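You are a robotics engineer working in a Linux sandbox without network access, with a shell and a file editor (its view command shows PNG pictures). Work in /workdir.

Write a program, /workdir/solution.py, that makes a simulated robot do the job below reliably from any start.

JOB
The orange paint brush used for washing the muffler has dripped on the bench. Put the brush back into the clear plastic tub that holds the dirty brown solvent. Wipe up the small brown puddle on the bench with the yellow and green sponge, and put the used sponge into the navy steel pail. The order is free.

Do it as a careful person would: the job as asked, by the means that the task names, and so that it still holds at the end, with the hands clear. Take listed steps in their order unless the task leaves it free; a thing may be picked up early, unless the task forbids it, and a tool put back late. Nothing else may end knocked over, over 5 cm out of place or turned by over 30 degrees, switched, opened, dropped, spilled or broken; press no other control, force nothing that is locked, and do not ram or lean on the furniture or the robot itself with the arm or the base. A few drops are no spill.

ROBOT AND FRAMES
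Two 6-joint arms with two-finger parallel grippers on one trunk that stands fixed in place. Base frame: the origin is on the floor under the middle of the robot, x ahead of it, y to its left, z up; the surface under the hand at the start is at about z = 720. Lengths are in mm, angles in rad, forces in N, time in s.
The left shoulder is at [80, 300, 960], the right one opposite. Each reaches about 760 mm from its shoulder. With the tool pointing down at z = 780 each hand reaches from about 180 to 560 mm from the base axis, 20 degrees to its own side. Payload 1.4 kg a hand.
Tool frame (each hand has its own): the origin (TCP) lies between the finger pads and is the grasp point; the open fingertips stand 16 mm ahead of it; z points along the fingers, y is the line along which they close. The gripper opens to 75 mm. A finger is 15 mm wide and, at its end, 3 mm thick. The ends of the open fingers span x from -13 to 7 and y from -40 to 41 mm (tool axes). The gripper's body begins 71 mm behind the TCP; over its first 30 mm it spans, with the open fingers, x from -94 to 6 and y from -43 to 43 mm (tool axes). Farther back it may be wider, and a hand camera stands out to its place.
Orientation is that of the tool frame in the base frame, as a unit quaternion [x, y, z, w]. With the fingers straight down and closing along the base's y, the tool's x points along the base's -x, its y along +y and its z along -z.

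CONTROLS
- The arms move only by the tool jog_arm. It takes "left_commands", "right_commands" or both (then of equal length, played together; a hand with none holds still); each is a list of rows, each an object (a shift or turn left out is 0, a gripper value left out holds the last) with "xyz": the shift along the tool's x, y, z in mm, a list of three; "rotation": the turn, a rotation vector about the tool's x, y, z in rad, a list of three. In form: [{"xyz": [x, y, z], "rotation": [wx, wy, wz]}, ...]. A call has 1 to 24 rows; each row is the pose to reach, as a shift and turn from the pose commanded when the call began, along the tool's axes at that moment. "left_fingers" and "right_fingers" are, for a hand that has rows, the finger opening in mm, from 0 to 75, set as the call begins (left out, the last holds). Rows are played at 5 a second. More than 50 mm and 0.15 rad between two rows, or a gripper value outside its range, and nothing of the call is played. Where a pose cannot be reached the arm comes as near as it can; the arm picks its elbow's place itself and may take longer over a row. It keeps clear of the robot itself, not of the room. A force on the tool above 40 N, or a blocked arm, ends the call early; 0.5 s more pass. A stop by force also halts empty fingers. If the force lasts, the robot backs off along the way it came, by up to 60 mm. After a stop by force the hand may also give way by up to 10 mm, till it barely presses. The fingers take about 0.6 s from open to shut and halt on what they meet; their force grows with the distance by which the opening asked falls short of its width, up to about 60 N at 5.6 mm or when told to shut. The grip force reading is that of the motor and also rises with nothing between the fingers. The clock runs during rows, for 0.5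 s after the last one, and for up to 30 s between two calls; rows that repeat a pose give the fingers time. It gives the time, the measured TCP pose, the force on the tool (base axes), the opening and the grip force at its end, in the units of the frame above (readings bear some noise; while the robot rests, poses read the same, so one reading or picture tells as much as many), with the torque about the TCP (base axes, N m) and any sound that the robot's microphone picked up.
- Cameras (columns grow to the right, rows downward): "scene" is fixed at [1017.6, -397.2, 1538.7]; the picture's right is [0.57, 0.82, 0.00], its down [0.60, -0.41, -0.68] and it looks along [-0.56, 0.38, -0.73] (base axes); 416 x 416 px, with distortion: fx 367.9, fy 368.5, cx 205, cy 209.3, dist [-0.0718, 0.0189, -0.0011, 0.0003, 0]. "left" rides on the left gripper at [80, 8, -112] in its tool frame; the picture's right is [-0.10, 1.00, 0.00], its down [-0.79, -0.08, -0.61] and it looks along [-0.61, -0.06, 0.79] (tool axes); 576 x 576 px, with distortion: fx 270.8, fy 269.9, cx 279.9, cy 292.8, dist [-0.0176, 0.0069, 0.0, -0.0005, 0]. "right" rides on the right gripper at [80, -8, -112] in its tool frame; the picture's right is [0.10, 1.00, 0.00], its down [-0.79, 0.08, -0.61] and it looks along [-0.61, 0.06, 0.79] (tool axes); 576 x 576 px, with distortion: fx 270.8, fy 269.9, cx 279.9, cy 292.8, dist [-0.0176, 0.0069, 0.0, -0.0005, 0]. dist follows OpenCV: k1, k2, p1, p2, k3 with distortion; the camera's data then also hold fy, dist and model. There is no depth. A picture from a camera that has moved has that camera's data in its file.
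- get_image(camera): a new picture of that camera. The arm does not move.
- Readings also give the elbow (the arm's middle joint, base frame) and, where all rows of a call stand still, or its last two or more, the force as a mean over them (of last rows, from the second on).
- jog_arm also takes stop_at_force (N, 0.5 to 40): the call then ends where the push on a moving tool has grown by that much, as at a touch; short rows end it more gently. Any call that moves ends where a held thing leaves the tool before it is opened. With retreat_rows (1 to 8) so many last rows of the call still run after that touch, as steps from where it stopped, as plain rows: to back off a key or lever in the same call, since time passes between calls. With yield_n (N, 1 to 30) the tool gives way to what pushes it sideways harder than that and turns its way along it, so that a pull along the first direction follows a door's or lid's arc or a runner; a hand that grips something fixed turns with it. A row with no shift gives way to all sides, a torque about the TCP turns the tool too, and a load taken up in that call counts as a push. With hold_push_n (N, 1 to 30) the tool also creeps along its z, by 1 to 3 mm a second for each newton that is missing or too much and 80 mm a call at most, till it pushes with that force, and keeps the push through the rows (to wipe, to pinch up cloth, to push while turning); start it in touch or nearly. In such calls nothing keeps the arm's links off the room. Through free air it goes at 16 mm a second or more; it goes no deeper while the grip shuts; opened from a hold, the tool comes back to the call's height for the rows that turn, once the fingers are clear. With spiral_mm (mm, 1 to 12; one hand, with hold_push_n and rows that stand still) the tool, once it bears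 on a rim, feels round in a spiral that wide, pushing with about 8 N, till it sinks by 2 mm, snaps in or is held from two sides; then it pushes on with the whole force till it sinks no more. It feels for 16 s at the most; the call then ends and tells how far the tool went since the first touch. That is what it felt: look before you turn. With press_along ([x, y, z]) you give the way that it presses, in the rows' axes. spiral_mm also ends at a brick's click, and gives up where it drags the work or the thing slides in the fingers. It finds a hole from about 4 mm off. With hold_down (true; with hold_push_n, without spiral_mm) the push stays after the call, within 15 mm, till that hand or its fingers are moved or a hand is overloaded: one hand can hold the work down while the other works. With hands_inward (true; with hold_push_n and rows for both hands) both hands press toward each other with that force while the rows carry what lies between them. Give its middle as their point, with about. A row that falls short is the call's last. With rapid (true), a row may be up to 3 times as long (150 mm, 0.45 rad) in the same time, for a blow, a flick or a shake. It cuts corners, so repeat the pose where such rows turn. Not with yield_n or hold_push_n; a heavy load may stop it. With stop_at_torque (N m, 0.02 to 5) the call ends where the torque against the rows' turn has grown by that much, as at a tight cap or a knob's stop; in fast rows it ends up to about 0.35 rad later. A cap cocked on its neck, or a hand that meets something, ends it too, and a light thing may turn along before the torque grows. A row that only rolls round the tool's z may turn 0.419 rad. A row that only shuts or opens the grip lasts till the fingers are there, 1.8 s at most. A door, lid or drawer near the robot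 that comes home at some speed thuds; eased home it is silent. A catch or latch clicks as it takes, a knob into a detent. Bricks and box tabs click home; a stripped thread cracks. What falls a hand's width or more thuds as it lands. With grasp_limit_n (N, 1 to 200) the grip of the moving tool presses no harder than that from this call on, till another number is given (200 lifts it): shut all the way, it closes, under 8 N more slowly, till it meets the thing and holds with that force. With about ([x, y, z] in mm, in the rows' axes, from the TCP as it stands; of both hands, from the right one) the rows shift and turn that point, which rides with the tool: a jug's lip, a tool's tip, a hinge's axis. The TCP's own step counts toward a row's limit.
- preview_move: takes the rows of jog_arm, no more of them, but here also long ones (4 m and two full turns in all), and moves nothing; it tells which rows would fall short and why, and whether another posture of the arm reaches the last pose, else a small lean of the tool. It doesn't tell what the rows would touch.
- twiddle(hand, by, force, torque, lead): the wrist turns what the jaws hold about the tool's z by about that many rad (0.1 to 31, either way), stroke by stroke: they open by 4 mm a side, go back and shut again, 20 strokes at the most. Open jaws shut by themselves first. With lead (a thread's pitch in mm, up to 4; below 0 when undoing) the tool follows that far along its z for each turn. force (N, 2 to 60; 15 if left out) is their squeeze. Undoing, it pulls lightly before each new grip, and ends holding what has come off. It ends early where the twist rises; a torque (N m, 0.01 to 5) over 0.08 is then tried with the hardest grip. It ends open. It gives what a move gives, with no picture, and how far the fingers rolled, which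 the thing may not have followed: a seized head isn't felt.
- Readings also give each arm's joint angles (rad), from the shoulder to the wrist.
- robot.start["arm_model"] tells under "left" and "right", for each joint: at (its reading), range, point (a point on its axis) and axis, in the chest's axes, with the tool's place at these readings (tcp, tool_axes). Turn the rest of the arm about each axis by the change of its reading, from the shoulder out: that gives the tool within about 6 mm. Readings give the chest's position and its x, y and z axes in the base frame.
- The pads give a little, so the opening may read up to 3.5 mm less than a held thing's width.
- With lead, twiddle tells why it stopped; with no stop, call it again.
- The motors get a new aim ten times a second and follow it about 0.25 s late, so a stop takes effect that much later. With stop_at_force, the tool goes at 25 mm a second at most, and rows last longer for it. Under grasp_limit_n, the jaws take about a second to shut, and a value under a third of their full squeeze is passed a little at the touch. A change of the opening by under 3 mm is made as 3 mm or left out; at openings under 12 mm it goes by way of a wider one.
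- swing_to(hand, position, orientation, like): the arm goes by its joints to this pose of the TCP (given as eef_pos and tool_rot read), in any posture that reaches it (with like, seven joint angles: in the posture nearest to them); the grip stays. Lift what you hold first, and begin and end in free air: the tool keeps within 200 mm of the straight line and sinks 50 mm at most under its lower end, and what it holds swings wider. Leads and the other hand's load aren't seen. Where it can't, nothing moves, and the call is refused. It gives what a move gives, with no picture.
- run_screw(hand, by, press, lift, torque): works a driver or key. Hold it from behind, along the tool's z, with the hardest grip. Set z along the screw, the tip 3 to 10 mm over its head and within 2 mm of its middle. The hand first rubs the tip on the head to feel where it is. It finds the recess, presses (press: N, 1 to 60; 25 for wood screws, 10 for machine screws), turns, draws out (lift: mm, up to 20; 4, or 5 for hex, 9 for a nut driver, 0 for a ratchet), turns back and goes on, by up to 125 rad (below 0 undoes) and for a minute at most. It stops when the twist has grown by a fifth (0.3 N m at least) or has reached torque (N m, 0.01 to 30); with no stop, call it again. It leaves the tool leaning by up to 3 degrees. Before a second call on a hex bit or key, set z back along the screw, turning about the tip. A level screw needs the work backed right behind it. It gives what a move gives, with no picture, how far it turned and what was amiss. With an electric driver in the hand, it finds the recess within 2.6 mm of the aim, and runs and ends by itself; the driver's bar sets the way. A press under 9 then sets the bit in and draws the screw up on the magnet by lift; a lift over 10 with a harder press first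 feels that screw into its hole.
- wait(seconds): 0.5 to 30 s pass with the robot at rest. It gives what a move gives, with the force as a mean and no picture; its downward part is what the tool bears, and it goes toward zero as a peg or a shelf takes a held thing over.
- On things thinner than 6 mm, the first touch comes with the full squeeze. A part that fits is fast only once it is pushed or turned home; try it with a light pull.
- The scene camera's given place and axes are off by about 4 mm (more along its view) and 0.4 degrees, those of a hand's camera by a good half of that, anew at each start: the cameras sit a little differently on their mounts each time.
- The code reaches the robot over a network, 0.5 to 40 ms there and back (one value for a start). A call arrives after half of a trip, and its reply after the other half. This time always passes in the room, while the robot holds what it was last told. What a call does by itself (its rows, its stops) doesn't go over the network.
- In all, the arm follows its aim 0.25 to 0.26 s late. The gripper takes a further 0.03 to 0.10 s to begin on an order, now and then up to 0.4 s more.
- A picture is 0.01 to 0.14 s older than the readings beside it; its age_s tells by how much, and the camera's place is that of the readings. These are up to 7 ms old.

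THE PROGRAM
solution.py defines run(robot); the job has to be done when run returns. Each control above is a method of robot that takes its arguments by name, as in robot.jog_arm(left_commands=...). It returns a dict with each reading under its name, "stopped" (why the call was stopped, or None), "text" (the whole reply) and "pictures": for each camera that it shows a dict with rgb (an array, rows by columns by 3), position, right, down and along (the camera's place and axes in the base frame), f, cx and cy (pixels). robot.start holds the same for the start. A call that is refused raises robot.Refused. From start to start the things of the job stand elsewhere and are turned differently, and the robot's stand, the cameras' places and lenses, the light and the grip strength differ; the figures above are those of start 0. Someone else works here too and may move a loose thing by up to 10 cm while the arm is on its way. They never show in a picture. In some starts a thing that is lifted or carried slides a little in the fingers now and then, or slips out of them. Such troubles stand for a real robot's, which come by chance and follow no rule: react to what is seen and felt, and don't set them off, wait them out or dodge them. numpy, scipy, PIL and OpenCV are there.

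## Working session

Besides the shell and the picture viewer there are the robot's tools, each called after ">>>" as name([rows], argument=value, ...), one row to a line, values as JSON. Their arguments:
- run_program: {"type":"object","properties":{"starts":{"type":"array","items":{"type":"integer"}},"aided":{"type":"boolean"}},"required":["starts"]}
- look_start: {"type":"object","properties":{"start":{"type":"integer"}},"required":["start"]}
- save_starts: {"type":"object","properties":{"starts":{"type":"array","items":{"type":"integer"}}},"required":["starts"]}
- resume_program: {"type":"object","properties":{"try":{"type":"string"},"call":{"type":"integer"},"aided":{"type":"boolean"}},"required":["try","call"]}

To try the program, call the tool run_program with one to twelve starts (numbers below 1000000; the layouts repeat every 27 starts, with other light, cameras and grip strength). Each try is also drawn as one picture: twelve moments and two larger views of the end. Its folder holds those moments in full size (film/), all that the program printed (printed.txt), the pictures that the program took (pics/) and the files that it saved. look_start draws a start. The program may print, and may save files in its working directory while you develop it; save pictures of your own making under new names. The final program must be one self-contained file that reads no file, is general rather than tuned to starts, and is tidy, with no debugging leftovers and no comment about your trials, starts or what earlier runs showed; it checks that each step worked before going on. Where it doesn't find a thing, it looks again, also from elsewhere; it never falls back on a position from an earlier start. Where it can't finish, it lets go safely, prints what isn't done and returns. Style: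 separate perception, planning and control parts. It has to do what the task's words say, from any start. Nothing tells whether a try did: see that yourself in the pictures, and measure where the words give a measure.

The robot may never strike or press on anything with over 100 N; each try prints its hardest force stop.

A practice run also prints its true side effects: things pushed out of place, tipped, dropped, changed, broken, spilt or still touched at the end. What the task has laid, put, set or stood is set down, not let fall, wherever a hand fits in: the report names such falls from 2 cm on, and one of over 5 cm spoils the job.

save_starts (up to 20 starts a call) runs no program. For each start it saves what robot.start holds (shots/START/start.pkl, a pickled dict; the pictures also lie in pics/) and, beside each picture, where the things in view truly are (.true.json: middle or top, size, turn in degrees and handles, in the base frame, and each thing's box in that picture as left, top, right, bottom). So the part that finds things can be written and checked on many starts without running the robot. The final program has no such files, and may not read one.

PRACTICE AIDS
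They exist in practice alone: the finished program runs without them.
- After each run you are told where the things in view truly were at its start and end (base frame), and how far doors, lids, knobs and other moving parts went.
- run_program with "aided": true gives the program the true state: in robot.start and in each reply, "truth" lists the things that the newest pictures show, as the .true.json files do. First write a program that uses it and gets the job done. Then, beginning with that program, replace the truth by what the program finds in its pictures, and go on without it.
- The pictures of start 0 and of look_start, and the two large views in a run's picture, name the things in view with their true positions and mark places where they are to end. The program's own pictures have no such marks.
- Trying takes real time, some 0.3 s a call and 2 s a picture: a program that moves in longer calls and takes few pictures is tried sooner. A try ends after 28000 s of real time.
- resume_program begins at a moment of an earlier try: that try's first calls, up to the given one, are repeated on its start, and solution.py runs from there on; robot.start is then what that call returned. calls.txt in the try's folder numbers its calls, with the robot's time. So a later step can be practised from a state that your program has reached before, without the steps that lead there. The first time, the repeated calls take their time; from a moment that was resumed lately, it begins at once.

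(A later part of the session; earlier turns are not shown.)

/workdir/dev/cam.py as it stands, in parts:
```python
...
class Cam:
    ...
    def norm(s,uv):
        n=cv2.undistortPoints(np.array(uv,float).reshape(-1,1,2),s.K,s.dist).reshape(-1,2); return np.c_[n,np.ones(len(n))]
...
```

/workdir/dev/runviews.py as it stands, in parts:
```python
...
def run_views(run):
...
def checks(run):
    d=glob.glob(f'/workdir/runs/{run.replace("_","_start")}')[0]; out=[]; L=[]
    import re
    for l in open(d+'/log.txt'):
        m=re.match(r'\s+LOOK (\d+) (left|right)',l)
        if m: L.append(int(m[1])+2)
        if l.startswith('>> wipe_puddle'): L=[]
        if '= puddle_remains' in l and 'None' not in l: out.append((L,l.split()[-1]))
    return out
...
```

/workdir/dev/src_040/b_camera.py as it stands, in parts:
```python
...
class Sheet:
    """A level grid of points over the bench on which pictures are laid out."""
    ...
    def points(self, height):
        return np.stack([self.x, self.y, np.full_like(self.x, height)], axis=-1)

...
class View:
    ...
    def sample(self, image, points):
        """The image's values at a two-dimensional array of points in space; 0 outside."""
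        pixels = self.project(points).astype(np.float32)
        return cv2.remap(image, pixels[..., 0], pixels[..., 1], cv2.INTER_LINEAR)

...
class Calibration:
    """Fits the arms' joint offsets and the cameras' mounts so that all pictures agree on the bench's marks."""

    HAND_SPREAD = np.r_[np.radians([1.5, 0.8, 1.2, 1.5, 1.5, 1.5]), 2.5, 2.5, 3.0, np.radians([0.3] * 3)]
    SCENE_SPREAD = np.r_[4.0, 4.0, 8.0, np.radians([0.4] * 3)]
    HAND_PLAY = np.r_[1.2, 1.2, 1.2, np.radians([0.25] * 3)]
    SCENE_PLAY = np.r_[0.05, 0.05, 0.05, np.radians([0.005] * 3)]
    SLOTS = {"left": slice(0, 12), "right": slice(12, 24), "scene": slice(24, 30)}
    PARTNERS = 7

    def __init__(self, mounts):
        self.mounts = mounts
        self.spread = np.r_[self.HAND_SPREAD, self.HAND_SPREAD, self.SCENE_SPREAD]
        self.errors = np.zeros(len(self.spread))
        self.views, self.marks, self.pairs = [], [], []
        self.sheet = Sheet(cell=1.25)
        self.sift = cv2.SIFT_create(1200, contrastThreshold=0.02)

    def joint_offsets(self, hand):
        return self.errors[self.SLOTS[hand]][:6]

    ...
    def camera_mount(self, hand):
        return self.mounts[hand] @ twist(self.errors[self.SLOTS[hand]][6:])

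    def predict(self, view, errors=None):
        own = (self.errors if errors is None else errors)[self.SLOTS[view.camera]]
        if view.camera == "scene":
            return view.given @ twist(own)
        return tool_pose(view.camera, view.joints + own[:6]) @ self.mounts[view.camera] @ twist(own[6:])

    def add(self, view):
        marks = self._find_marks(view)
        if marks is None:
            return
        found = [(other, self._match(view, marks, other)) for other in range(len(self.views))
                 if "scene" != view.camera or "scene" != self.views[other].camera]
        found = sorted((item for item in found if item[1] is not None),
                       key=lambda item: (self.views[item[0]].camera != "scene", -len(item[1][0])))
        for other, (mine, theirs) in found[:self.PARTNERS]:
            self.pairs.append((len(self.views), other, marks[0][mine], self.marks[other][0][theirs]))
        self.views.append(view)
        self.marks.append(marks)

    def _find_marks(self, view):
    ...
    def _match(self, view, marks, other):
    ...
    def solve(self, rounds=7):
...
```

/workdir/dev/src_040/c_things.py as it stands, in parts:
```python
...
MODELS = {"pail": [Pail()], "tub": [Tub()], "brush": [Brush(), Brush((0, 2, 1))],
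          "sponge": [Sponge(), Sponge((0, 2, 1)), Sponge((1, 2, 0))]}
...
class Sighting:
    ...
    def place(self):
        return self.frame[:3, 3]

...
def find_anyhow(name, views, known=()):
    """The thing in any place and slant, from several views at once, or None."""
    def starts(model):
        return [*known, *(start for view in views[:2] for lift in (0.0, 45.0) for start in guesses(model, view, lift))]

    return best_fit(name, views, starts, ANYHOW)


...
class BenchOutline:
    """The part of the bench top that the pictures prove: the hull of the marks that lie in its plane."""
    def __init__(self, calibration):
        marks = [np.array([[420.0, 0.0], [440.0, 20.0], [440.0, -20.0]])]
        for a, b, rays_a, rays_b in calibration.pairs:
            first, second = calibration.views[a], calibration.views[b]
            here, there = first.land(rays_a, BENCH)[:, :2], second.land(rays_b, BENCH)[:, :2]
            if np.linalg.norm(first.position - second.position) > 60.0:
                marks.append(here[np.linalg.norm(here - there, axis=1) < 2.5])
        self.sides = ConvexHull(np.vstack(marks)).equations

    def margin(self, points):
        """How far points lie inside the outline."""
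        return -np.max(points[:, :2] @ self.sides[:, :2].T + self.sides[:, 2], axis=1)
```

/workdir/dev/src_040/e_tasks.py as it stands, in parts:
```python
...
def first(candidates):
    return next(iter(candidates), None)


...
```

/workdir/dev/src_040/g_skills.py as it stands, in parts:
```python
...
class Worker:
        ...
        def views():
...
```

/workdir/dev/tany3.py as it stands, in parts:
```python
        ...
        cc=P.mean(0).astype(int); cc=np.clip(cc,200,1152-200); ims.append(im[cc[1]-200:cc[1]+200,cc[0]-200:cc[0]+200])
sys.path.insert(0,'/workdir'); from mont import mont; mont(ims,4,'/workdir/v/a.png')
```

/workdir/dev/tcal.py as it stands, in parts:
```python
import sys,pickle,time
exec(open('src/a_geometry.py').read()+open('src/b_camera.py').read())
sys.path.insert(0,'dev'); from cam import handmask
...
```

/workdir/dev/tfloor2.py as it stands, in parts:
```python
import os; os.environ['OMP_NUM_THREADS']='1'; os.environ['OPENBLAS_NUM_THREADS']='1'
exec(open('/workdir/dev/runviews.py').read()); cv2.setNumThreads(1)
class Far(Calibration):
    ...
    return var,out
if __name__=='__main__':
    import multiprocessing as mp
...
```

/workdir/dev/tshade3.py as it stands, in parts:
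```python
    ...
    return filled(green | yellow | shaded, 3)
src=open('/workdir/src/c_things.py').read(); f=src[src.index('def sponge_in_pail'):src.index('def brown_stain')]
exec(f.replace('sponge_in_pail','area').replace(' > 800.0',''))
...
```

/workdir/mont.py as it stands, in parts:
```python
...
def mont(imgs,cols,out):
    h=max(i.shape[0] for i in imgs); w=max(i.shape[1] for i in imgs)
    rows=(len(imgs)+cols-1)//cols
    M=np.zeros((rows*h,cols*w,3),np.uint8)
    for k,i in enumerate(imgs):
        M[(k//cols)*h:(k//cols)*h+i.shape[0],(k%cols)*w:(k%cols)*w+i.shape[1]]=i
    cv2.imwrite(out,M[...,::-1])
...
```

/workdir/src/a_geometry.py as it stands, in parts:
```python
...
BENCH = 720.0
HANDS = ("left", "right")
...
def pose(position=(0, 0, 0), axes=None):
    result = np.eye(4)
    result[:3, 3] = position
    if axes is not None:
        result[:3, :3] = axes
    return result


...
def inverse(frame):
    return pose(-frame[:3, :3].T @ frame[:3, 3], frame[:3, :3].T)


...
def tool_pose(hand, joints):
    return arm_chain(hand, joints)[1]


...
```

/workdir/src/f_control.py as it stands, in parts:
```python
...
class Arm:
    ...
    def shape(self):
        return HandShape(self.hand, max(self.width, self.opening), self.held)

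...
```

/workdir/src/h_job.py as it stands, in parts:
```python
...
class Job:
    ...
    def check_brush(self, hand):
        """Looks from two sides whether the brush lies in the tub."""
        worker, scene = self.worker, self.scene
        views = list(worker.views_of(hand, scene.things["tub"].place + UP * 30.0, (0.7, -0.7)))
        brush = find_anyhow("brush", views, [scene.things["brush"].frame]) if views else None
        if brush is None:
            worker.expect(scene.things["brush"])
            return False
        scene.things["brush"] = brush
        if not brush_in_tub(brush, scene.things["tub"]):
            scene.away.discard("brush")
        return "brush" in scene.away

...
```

```bash
cd /workdir && cp -r src dev/src_043 && python - <<'EOF'
p='src/b_camera.py'; s=open(p).read()
s=s.replace('''    PARTNERS = 7
''','''    PARTNERS, LEAST_BASELINE = 7, 120.0
''')
s=s.replace('''    def add(self, view):
        marks = self._find_marks(view)
        if marks is None:
            return
        found = [(other, self._match(view, marks, other)) for other in range(len(self.views))
                 if "scene" != view.camera or "scene" != self.views[other].camera]
''','''    def add(self, view):
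        """Pairs a view with others taken from far enough away that marks on the floor cannot pass for the bench's."""
        marks = self._find_marks(view)
        if marks is None:
            return
        found = [(index, self._match(view, marks, index)) for index, other in enumerate(self.views)
                 if np.linalg.norm((view.position - other.position)[:2]) > self.LEAST_BASELINE]
''')
open(p,'w').write(s)
p='src/c_things.py'; s=open(p).read()
s=s.replace('''            if np.linalg.norm(first.position - second.position) > 60.0:
                marks.append(here[np.linalg.norm(here - there, axis=1) < 2.5])
''','''            marks.append(here[np.linalg.norm(here - there, axis=1) < 2.5])
''')
open(p,'w').write(s)
EOF
cat > dev/tfloor3.py <<'EOF'
import os,re; os.environ['OMP_NUM_THREADS']='1'; os.environ['OPENBLAS_NUM_THREADS']='1'
exec(open('/workdir/dev/runviews.py').read()); cv2.setNumThreads(1)
m=MODELS['brush'][0]
def one(a):
    run,base=a; L=[]
    for l in open(f'/workdir/runs/{run.replace("_","_start")}/log.txt'):
        k=re.match(r'\s+LOOK (\d+) (left|right)',l)
        if k: L.append(int(k[1])+2)
        if l.startswith('>> lean_brush'): L=[]
        if '= find_anyhow' in l: break
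    V=run_views(run)[:L[-1]+1]
    mounts={h:inverse(tool_pose(h,v.joints))@v.given for h in HANDS for v in V[:3] if v.camera==h}
    C=Calibration(mounts); C.LEAST_BASELINE=base; tubs=[]; dr=[]
    for i,v in enumerate(V):
        v.pose=C.predict(v); n0=len(C.pairs)
        if v.camera!='scene' or i==0: C.add(v); C.solve()
        if i==8:
            B=BenchOutline(C); P=Sheet(cell=10.).points(BENCH).reshape(-1,3); area=np.sum(B.margin(P)>0)
        if i in L:
            h=v.camera; dr.append((round(float(np.linalg.norm((tool_pose(h,v.joints+C.joint_offsets(h))-v.pose@inverse(C.camera_mount(h)))[:3,3])),1),len(C.pairs)-n0))
    vs=[V[i] for i in L[-2:]]; f=find_anyhow('brush',vs); S=[find_anyhow('brush',[v]) for v in vs]
    return run,base,area,dr,f and (round(f.agree,2),f.place.round(0)),[s and s.place.round(0) for s in S]
if __name__=='__main__':
    import multiprocessing as mp
    runs=[d.split('/')[-1].replace('_start','_') for d in sorted(glob.glob('/workdir/runs/043_*'))]
    with mp.Pool(2) as P:
        for o in P.imap(one,[(r,v) for r in runs for v in (1.,120.)]): print(*o)
EOF
time python dev/tfloor3.py | sed 's/array//g'
```

```text
043_54024 1.0 3357 [(3.1, 7), (10.6, 7), (12.4, 7), (9.1, 7), (5.4, 7)] (0.97, ([337., 222., 768.])) [([335., 223., 771.]), ([337., 221., 759.])]
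043_54024 120.0 3125 [(2.8, 6), (1.8, 4), (1.3, 4), (1.1, 7), (1.0, 6)] (0.99, ([347., 223., 764.])) [([345., 222., 768.]), ([347., 223., 764.])]
043_54025 1.0 3694 [(2.2, 7), (1.8, 7), (1.8, 7), (1.1, 7)] (0.98, ([501., 291., 765.])) [([501., 291., 763.]), ([499., 292., 768.])]
043_54025 120.0 3587 [(2.2, 7), (1.7, 6), (1.8, 4), (0.8, 7)] (0.98, ([501., 291., 766.])) [([502., 291., 763.]), ([499., 292., 769.])]
043_54026 1.0 3020 [(2.6, 7), (6.4, 7), (1.3, 7), (8.5, 7)] None [([380., 273., 762.]), ([367., 266., 757.])]
043_54026 120.0 2528 [(2.6, 7), (2.6, 7), (1.8, 7), (1.0, 7)] (0.99, ([384., 273., 763.])) [([384., 273., 763.]), ([384., 273., 761.])]
043_81004 1.0 3173 [(2.8, 7), (2.5, 7), (2.4, 7), (1.0, 7)] (0.99, ([494., 192., 763.])) [([495., 192., 760.]), ([493., 192., 763.])]
043_81004 120.0 3179 [(3.2, 7), (2.8, 7), (2.2, 7), (1.0, 7)] (0.99, ([494., 193., 764.])) [([496., 193., 761.]), ([493., 193., 764.])]
043_81007 1.0 3346 [(2.1, 7), (1.9, 7), (2.6, 7), (1.4, 7)] (0.99, ([461., 240., 764.])) [([461., 239., 762.]), None]
043_81007 120.0 3399 [(2.1, 7), (1.9, 7), (2.7, 7), (1.6, 7)] (0.99, ([461., 240., 764.])) [([461., 239., 763.]), None]
043_81008 1.0 3367 [(2.8, 7), (7.5, 7), (1.2, 7), (0.4, 7)] (0.99, ([412., 204., 761.])) [([411., 205., 762.]), ([412., 204., 758.])]
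043_81008 120.0 3259 [(2.6, 4), (2.0, 5), (1.6, 7), (0.8, 7)] (0.99, ([413., 205., 762.])) [([412., 205., 764.]), ([413., 204., 759.])]
043_81011 1.0 3417 [(1.7, 7), (1.7, 7), (0.9, 7), (1.3, 7), (1.3, 7), (1.5, 7), (0.4, 7)] (0.99, ([387., 168., 764.])) [([387., 167., 765.]), ([387., 169., 767.])]
043_81011 120.0 3376 [(1.8, 7), (1.9, 7), (1.0, 7), (1.1, 7), (1.4, 7), (1.6, 7), (0.7, 6)] (0.99, ([388., 168., 765.])) [([388., 168., 766.]), ([388., 169., 768.])]
043_81014 1.0 3448 [(1.8, 7), (2.1, 7), (1.3, 7), (0.3, 7)] (0.99, ([524., 266., 764.])) [([525., 265., 762.]), ([526., 265., 758.])]
043_81014 120.0 3497 [(1.8, 7), (2.0, 7), (1.1, 7), (0.2, 7)] (0.99, ([524., 266., 763.])) [([525., 265., 762.]), ([526., 265., 758.])]
043_81018 1.0 3564 [(1.9, 7), (1.9, 7), (2.9, 7), (2.7, 7)] (0.99, ([390., 276., 766.])) [([391., 275., 764.]), ([390., 277., 767.])]
043_81018 120.0 3369 [(1.9, 6), (1.8, 5), (2.9, 6), (2.5, 7)] (0.99, ([391., 276., 766.])) [([391., 275., 765.]), ([390., 277., 767.])]
043_81020 1.0 3129 [(1.7, 7), (1.6, 7), (2.4, 7), (1.7, 7), (1.6, 7)] (0.99, ([389., 164., 765.])) [([389., 164., 763.]), None]
043_81020 120.0 3033 [(1.8, 7), (1.7, 7), (1.6, 6), (1.7, 7), (1.7, 7)] (0.99, ([389., 164., 765.])) [([389., 164., 764.]), None]
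043_81021 1.0 3513 [(1.6, 7), (0.8, 7), (0.6, 7), (0.4, 7)] (0.99, ([492., 223., 764.])) [([492., 223., 762.]), ([493., 223., 761.])]
043_81021 120.0 3422 [(1.3, 7), (0.9, 7), (0.8, 7), (0.4, 7)] (0.99, ([492., 223., 764.])) [([492., 223., 762.]), ([493., 223., 761.])]
043_81023 1.0 2856 [(1.7, 7), (1.7, 7), (1.5, 7), (1.5, 7)] (0.99, ([456., 203., 763.])) [([456., 203., 763.]), ([455., 203., 764.])]
043_81023 120.0 3049 [(1.7, 7), (1.6, 7), (1.3, 7), (1.2, 7)] (0.99, ([457., 204., 764.])) [([457., 204., 764.]), ([456., 204., 765.])]
real	1m23.463s
user	2m42.414s
sys	0m2.778s
```

```bash
cd /workdir && grep -n "bench\.\|\.bench" src/*.py; cat > dev/tfloor4.py <<'EOF'
import os,re; os.environ['OMP_NUM_THREADS']='1'; os.environ['OPENBLAS_NUM_THREADS']='1'
exec(open('/workdir/dev/runviews.py').read()); cv2.setNumThreads(1)
def one(run):
    V=run_views(run)[:9]; S=Sheet((150.,950.,-550.,450.),2.5); P=S.points(BENCH); im=None
    for base,col in ((60.,(255,0,0)),(120.,(0,255,0))):
        mounts={h:inverse(tool_pose(h,v.joints))@v.given for h in HANDS for v in V[:3] if v.camera==h}
        C=Calibration(mounts); C.LEAST_BASELINE=base
        for i,v in enumerate(V): v.pose=C.predict(v); C.add(v); C.solve()
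        if im is None: im=(255*(V[0].sample(V[0].rgb,P)/255.)**.6).astype(np.uint8).copy()
        M=(BenchOutline(C).margin(P.reshape(-1,3))>0).reshape(P.shape[:2]).astype(np.uint8)
        cv2.drawContours(im,cv2.findContours(M,0,2)[0],-1,col,1)
    cv2.putText(im,run,(4,14),0,.5,(255,255,0),1)
    return im
if __name__=='__main__':
    import multiprocessing as mp; sys.path.insert(0,'/workdir'); from mont import mont
    runs=[d.split('/')[-1].replace('_start','_') for d in sorted(glob.glob('/workdir/runs/043_*'))][:10]
    with mp.Pool(2) as P: mont(P.map(one,runs),5,'/workdir/v/a.png')
EOF
python dev/tfloor4.py
```

```text
src/c_things.py:402:    on_bench = bench.margin(sheet.points(BENCH).reshape(-1, 3)).reshape(brown.shape) > -5.0
src/e_tasks.py:16:    """What is known of the bench. Things that are away are held or put away; lost ones must be found anew."""
src/e_tasks.py:19:        self.things, self.puddle, self.bench, self.pail_home = {}, None, None, None
src/e_tasks.py:231:        edge, room = scene.bench.margin(balls).min(), clearance(balls, obstacles)
src/e_tasks.py:291:        if min(clearance(balls, obstacles) for balls in path) > snug and scene.bench.margin(path[-1]).min() > 15.0:
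src/e_tasks.py:468:        if (np.linalg.norm(place - pail.place) > 15.0 and scene.bench.margin(path[-1]).min() > 15.0
src/g_skills.py:146:        """Notes that a thing which was away should now lie about there on the bench."""
src/g_skills.py:153:        """Takes note if the held thing has left the fingers, and lifts a hand that has stopped close to the bench."""
src/g_skills.py:178:        """Sets the held thing down on the bench."""
src/h_job.py:42:                scene.bench = BenchOutline(self.worker.calibration)
src/h_job.py:43:                scene.puddle = find_puddle(self.lookout.views, list(scene.things.values()), scene.bench)
src/h_job.py:62:        """Takes the brush and leans it in the tub; where the grasp does not serve, by way of the bench."""
```

View /workdir/v/a.png

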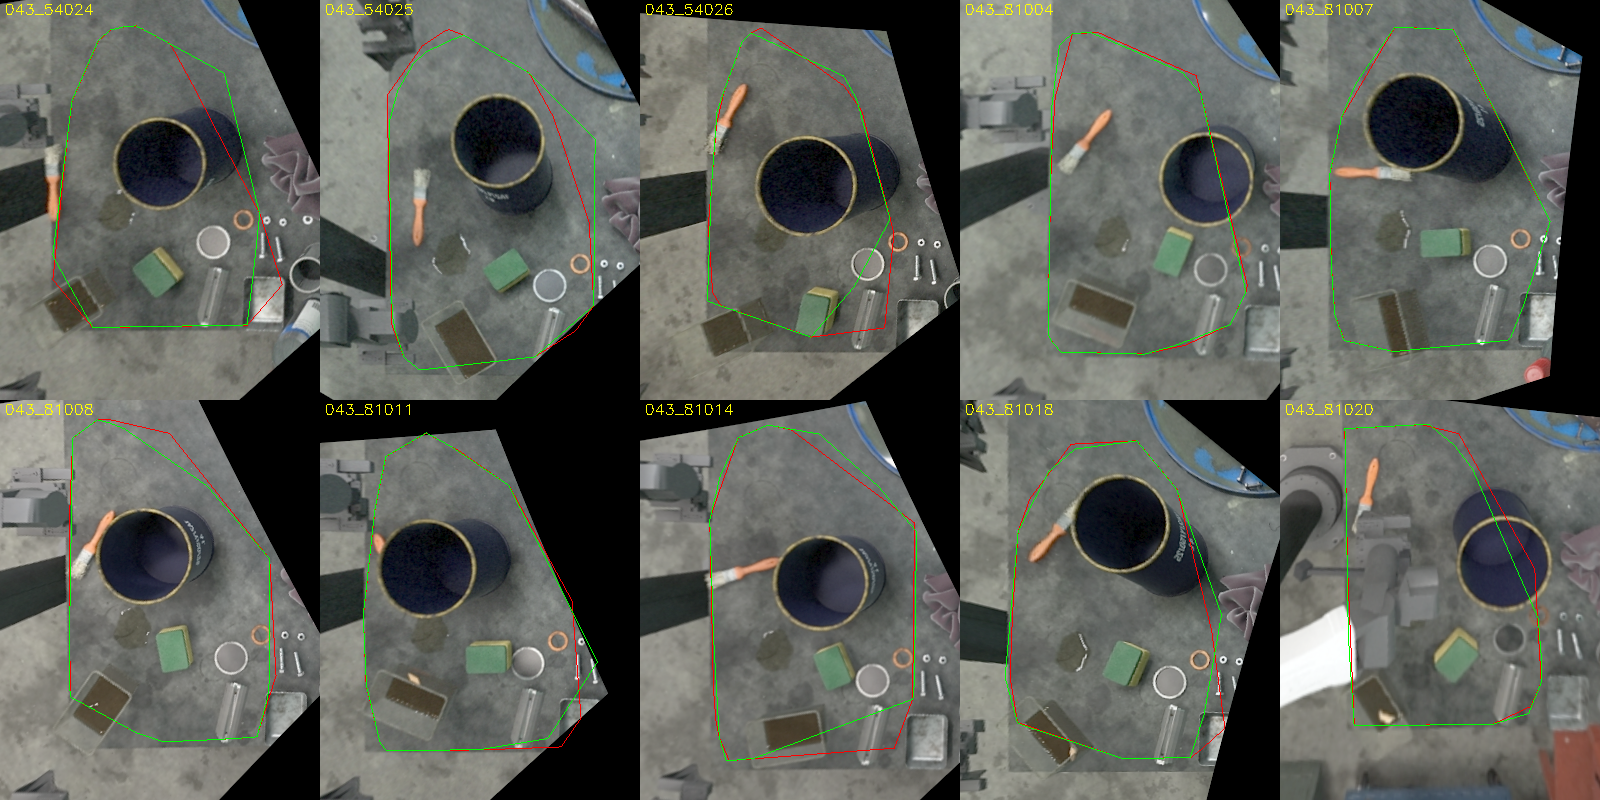

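```bash
cd /workdir && grep -n -A3 "^def first" src/a_geometry.py; awk '/^>> wipe t87/,/^>> lay/' runs/043_start54025/log.txt | cut -c1-260; echo; awk '/^>> move_pail t244/,/^>> take sponge t280/' runs/043_start81021/log.txt | cut -c1-260
```

```text
>> wipe t87
    l t89.3 g>wipe>travel>swing n3 R9.5 pos [582.2 120.4 783.4] err [-3.9  2.8 -8.8] F [10.2, -3.2, -1.0] w 47.5 g 6.0  
  LOOK 24 scene R3.2/3.3 pail [ 630.3 -108.3  720. ] y55 a1.00 s1.00 e4.3
    l t90.7 g>wipe>travel>swing n4 R6.5 pos [552.4  86.4 793.8] err [-2.9  2.2 -7.8] F [4.9, -2.6, -1.5] w 47.5 g 6.3  
  LOOK 25 scene R1.6/1.6 pail [ 630.3 -108.4  720. ] y55 a1.00 s0.92 e4.4
    l t92.0 g>wipe>travel>swing n4 R5.5 pos [522.9  57.5 802.7] err [-1.8  2.6 -8.2] F [0.0, 1.0, -0.8] w 47.5 g 5.9  
  LOOK 26 scene R1.6/1.7 pail [ 630.3 -108.4  720. ] y55 a1.00 s0.97 e4.3
    l t93.4 g>wipe>travel>swing n4 R5.7 pos [492.9  33.1 813.2] err [-2.   2.2 -7.1] F [0.6, 0.7, -0.7] w 47.5 g 6.5  
  LOOK 27 scene R1.8/1.9 pail [ 630.2 -108.1  720. ] y84 a1.00 s1.00 e4.3
    l t94.8 g>wipe>travel>swing n4 R6.5 pos [482.3  39.3 776.7] err [ 1.  -0.9  4.6] F [-4.5, 4.0, 0.1] w 47.5 g 6.1  
  LOOK 28 left R1.8/2.4 
      held sponge [-9.5  0.   9. ] pitch -25.1 load [494.6  43.2 773.5] truth {}
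    l t96.7 __enter__>lowered>follow>slide n4 R8.2 pos [481.   40.4 756.2] err [ 0.7 -0.7  5.7] F [-0.3, 1.6, 1.4] w 47.5 g 5.9  
    l t98.3 __enter__>lowered>follow>slide n5 R8.1 pos [483.2  40.1 736.9] err [ 2.6 -0.7 14.5] F [-2.6, 2.2, 5.6] w 47.5 g 6.7  
    l t101.1 g>wipe>haul>slide n9 R18.2 pos [475.9 107.8 737.8] err [ 19.5 -25.1  15.4] F [1.0, -2.9, 1.9] w 40.6 g 7.0  
    l t102.5 wipe>haul>nudge>slide n4 R10.9 pos [471.7 132.4 738.2] err [ 23.4 -28.8  15.8] F [2.7, -5.9, 3.2] w 40.6 g 6.7  
    l t105.4 g>wipe>haul>slide n12 R18.5 pos [476.9  92.2 739.5] err [-4.4 52.1 17.1] F [-9.4, 11.7, 9.3] w 40.2 g 4.9  
    l t107.1 wipe>haul>nudge>slide n6 R12.4 pos [490.7  14.8 737.9] err [ 4.  26.7 15.5] F [-5.7, 7.9, 6.2] w 40.7 g 7.9  
    l t108.6 wipe_puddle>g>wipe>slide n5 R9.7 pos [495.2  24.1 737.6] err [ 14.6 -16.7  15.2] F [2.3, -5.0, 3.9] w 40.7 g 8.1  
    l t110.7 __exit__>lowered>nudge>slide n8 R9.4 pos [474.9  42.7 770.6] err [ -5.7   1.8 -12.3] F [-0.2, -0.4, -1.9] w 40.7 g 7.6  
    l t112.5 g>wipe>travel>swing n6 R7.5 pos [459.6  58.9 769. ] err [-3.2 -1.3 -7.5] F [3.6, -5.3, -2.4] w 40.7 g 7.8  
  LOOK 29 scene R1.7/1.8 pail [ 630.4 -108.4  720. ] y87 a1.00 s1.00 e4.3
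    l t115.1 g>wipe>travel>swing n10 R10.1 pos [434.1 105.8 766.2] err [-1.8 -1.8 -5.9] F [3.4, -2.2, -1.7] w 40.7 g 7.8  
  LOOK 30 left R2.1/2.6 
      held sponge [-9.5  0.   9. ] pitch -25.1 load [437.3 117.6 761.9] truth {}
    l t116.7 __enter__>lowered>follow>slide n3 R7.4 pos [438.5 105.7 764.4] err [ 0.7 -3.6  3.5] F [3.1, -2.9, 0.7] w 40.7 g 7.3  
    l t118.5 __enter__>lowered>follow>slide n6 R9.9 pos [438.  106.1 737.5] err [ 2.8 -5.1 12.9] F [-0.4, 0.0, 4.7] w 40.7 g 8.7  
    l t120.6 g>wipe>haul>slide n8 R14.8 pos [481.7  95.5 738.7] err [-31.5   8.7  14.1] F [-9.5, 4.5, 6.7] w 40.5 g 5.7  
  STOP stopped in row 4 (left hand): the force on the tool passed its limit at 40 N (th t 121.8 w 40.7 g 8.2
    l t121.8 wipe>haul>nudge>slide n4 R7.0 pos [535.2  72.5 759. ] err [0. 0. 0.] F [-7.4, 5.1, 2.6] w 40.7 g 8.2 stopped in row 4 (left hand): the force on the tool passed its limit at 40 N (the readings are from after the stop); the commanded pose is now the
    l t123.1 __exit__>lowered>nudge>slide n4 R5.6 pos [531.3  74.3 758. ] err [ -2.3   0.9 -23.8] F [0.9, -0.2, -3.1] w 40.7 g 7.7  ['stops so far: 1, the hardest at 40 N']
<< wipe EXC Setback the left arm stopped: stopped in row 4 (left hand): the force on the tool passed its limit at 40 N (the readings are from after the stop); the commanded pose is now the measured one
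<< wipe_puddle EXC Setback the left arm stopped: stopped in row 4 (left hand): the force on the tool passed its limit at 40 N (the readings are from after the stop); the commanded pose is now the measured one
    l t124.2 attempt>recover>grip>fingers n3 R4.2 pos [529.9  74.8 756.6] err [ -3.7   1.4 -25.2] F [1.1, 0.9, -3.8] w 40.7 g 7.6  ['stops so far: 1, the hardest at 40 N']
    l t125.5 attempt>recover>rise>slide n4 R5.6 pos [527.7  75.3 808.5] err [  7.6  -4.6 -18.2] F [6.0, -3.0, -2.2] w 40.7 g 7.7  ['stops so far: 1, the hardest at 40 N']
>> wipe_puddle t126
    l t127.3 views_of>view_from>travel>swing n6 R8.4 pos [505.8  88.7 823.5] err [ -9.7   3.8 -20.7] F [-1.3, -0.6, -2.2] w 40.7 g 8.1  ['stops so far: 1, the hardest at 40 N']
  LOOK 31 scene R2.0/2.0 pail [ 630.7 -108.6  720. ] y55 a1.00 s0.85 e4.5
    l t130.2 views_of>view_from>travel>swing n11 R12.7 pos [514.4 114.5 876. ] err [-7.   3.1 -9.1] F [-12.5, 4.1, -2.7] w 40.7 g 7.6  ['stops so far: 1, the hardest at 40 N']
  LOOK 32 left R2.2/2.9 pail [ 631.4 -108.8  720. ] y148 a0.96 s0.38 e4.5 | tub [511.7 309.4 720. ] y57 a0.72 s0.84 e2.8
      held sponge [-9.5  0.   9. ] pitch -25.1 load [524.5 115.2 868.5] truth {}
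    l t132.3 views_of>view_from>travel>swing n5 R9.0 pos [501.4  99.  869.9] err [ -7.9   5.3 -14.7] F [-1.0, 1.1, -1.6] w 40.7 g 8.0  ['stops so far: 1, the hardest at 40 N']
  LOOK 33 scene R1.8/2.0 pail [ 631.2 -109.2  720. ] y149 a1.00 s0.88 e4.5
    l t134.2 views_of>view_from>travel>swing n6 R6.5 pos [490.8  74.7 872.8] err [ -6.2   4.2 -11.4] F [9.8, -4.6, 1.3] w 40.7 g 8.0  ['stops so far: 1, the hardest at 40 N']
  LOOK 34 scene R1.7/1.8 pail [ 631.3 -109.   720. ] y149 a1.00 s0.87 e4.4
    l t136.0 views_of>view_from>travel>swing n6 R6.8 pos [479.5  49.4 868.7] err [ -8.4   5.1 -16.4] F [-2.6, 2.6, -1.4] w 40.7 g 8.2  ['stops so far: 1, the hardest at 40 N']
  LOOK 35 left R1.9/2.5 
      held sponge [-9.5  0.   9. ] pitch -25.1 load [484.8  40.8 860.4] truth {}
  = puddle_remains 0
<< wipe_puddle True
>> bin_sponge t136
>> lay t136

>> move_pail t244
  plan pail ('right', array([ 652.4, -215.8,  853.4]), 'lean 35', 'cost 0.0') 0.0s
    l t249.1 use>park>travel>swing n15 R5.9 pos [320.8 340.4 924.2] err [ 0.8  0.4 -0.8] F [3.1, -0.6, 1.9] w 75.0 g 0.0  
    r t250.4 close_in>close_in>open_to>fingers n3 R1.5 pos [ 320.1 -340.8  925.6] err [-0.1  0.2  0.7] F [0.2, 0.1, 0.3] w 30.2 g 0.1  
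    r t253.6 close_in>close_in>travel>swing n13 R3.3 pos [ 638.6 -219.1  957.4] err [ 1.  -1.2  6. ] F [-6.9, -1.6, -3.4] w 30.2 g 0.0  
  LOOK 37 right R1.8/2.8 pail [ 710.5 -208.8  720. ] y46 a1.00 s0.91 e2.1
    r t255.8 close_in>close_in>travel>swing n3 R2.5 pos [ 656.1 -216.   911.7] err [ 1.6  0.7 10.3] F [7.2, 0.8, 3.3] w 30.2 g 0.0  
  LOOK 38 right R1.3/2.2 pail [ 710.7 -208.2  720. ] y46 a0.99 s0.83 e1.9
  = drift [ 0.6 -0.1]
    r t258.7 __enter__>lowered>follow>slide n7 R2.6 pos [ 651.2 -219.2  851.4] err [-2.5 -2.2 -9. ] F [0.2, -1.0, -0.1] w 30.2 g 0.0  
    r t259.7 __enter__>lowered>follow>slide n2 R1.1 pos [ 658.9 -215.3  868.6] err [ 1.2 -1.2  7.2] F [-5.7, -2.2, 0.4] w 30.2 g 0.1  
    r t261.4 __enter__>lowered>nudge>slide n6 R2.0 pos [ 657.  -215.8  915.5] err [-0.7 -1.7  4.4] F [-11.0, -1.7, -2.8] w 30.2 g 0.1  
<< move_pail EXC Setback the right hand has met something on its way down
<< bin_sponge EXC Setback the right hand has met something on its way down
>> bin_sponge t261
>> move_pail t261
  plan pail ('right', array([ 656.3, -216. ,  852.3]), 'lean 40', 'cost 0.0') 0.0s
    r t262.6 close_in>close_in>travel>swing n3 R1.2 pos [ 656.6 -216.7  943.6] err [ 0.3 -0.7 -6.7] F [9.9, 1.9, 1.3] w 30.2 g 0.0  
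  LOOK 39 right R1.5/2.4 pail [ 710.7 -208.6  720. ] y46 a0.99 s0.92 e1.9
    r t264.8 close_in>close_in>travel>swing n3 R2.2 pos [ 655.3 -217.   890.9] err [-0.3 -0.7 -9.5] F [9.6, 1.8, -0.2] w 30.2 g 0.1  
  LOOK 40 right R1.6/2.6 pail [ 710.7 -208.4  720. ] y46 a0.99 s0.79 e2.1
  = drift [-0.3 -1.3]
    r t267.3 __enter__>lowered>follow>slide n5 R2.7 pos [ 654.7 -216.8  870.5] err [-1.  -0.  -4.8] F [7.2, -0.3, 0.5] w 30.2 g 0.0  
    r t268.7 __enter__>lowered>follow>slide n4 R2.2 pos [ 657.7 -216.6  862.7] err [1.4 0.8 5.6] F [2.7, -0.2, 1.5] w 30.2 g 0.1  
    r t274.0 g>move_pail>haul>slide n24 R7.5 pos [ 490.4 -240.4  861.9] err [11.   1.9  4.8] F [4.4, 1.8, -0.4] w 30.2 g 0.2  
    r t275.2 move_pail>haul>nudge>slide n3 R1.8 pos [ 482.2 -241.4  864.9] err [13.8  2.4  7.7] F [5.0, 0.7, 0.1] w 30.2 g 0.1  
    r t276.7 move_pail>ease>nudge>slide n5 R2.0 pos [ 493.2 -239.9  858.1] err [-0.   0.4  1. ] F [-3.8, -0.7, 0.8] w 30.2 g 0.1  
    r t278.6 __exit__>lowered>nudge>slide n7 R2.1 pos [ 490.9 -239.6  902.8] err [-2.3  0.7 -7.5] F [0.0, -0.1, -2.4] w 30.2 g 0.0  
    r t280.0 g>move_pail>rise>slide n4 R1.6 pos [ 491.7 -240.   947.8] err [-1.6  0.3 -7.6] F [0.5, 0.2, -2.9] w 30.2 g 0.1  
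  LOOK 41 right R1.5/2.5 pail [ 556.3 -229.7  720. ] y2 a0.99 s0.94 e2.0
<< bin_sponge False
>> bin_sponge t280
>> take sponge t280
```

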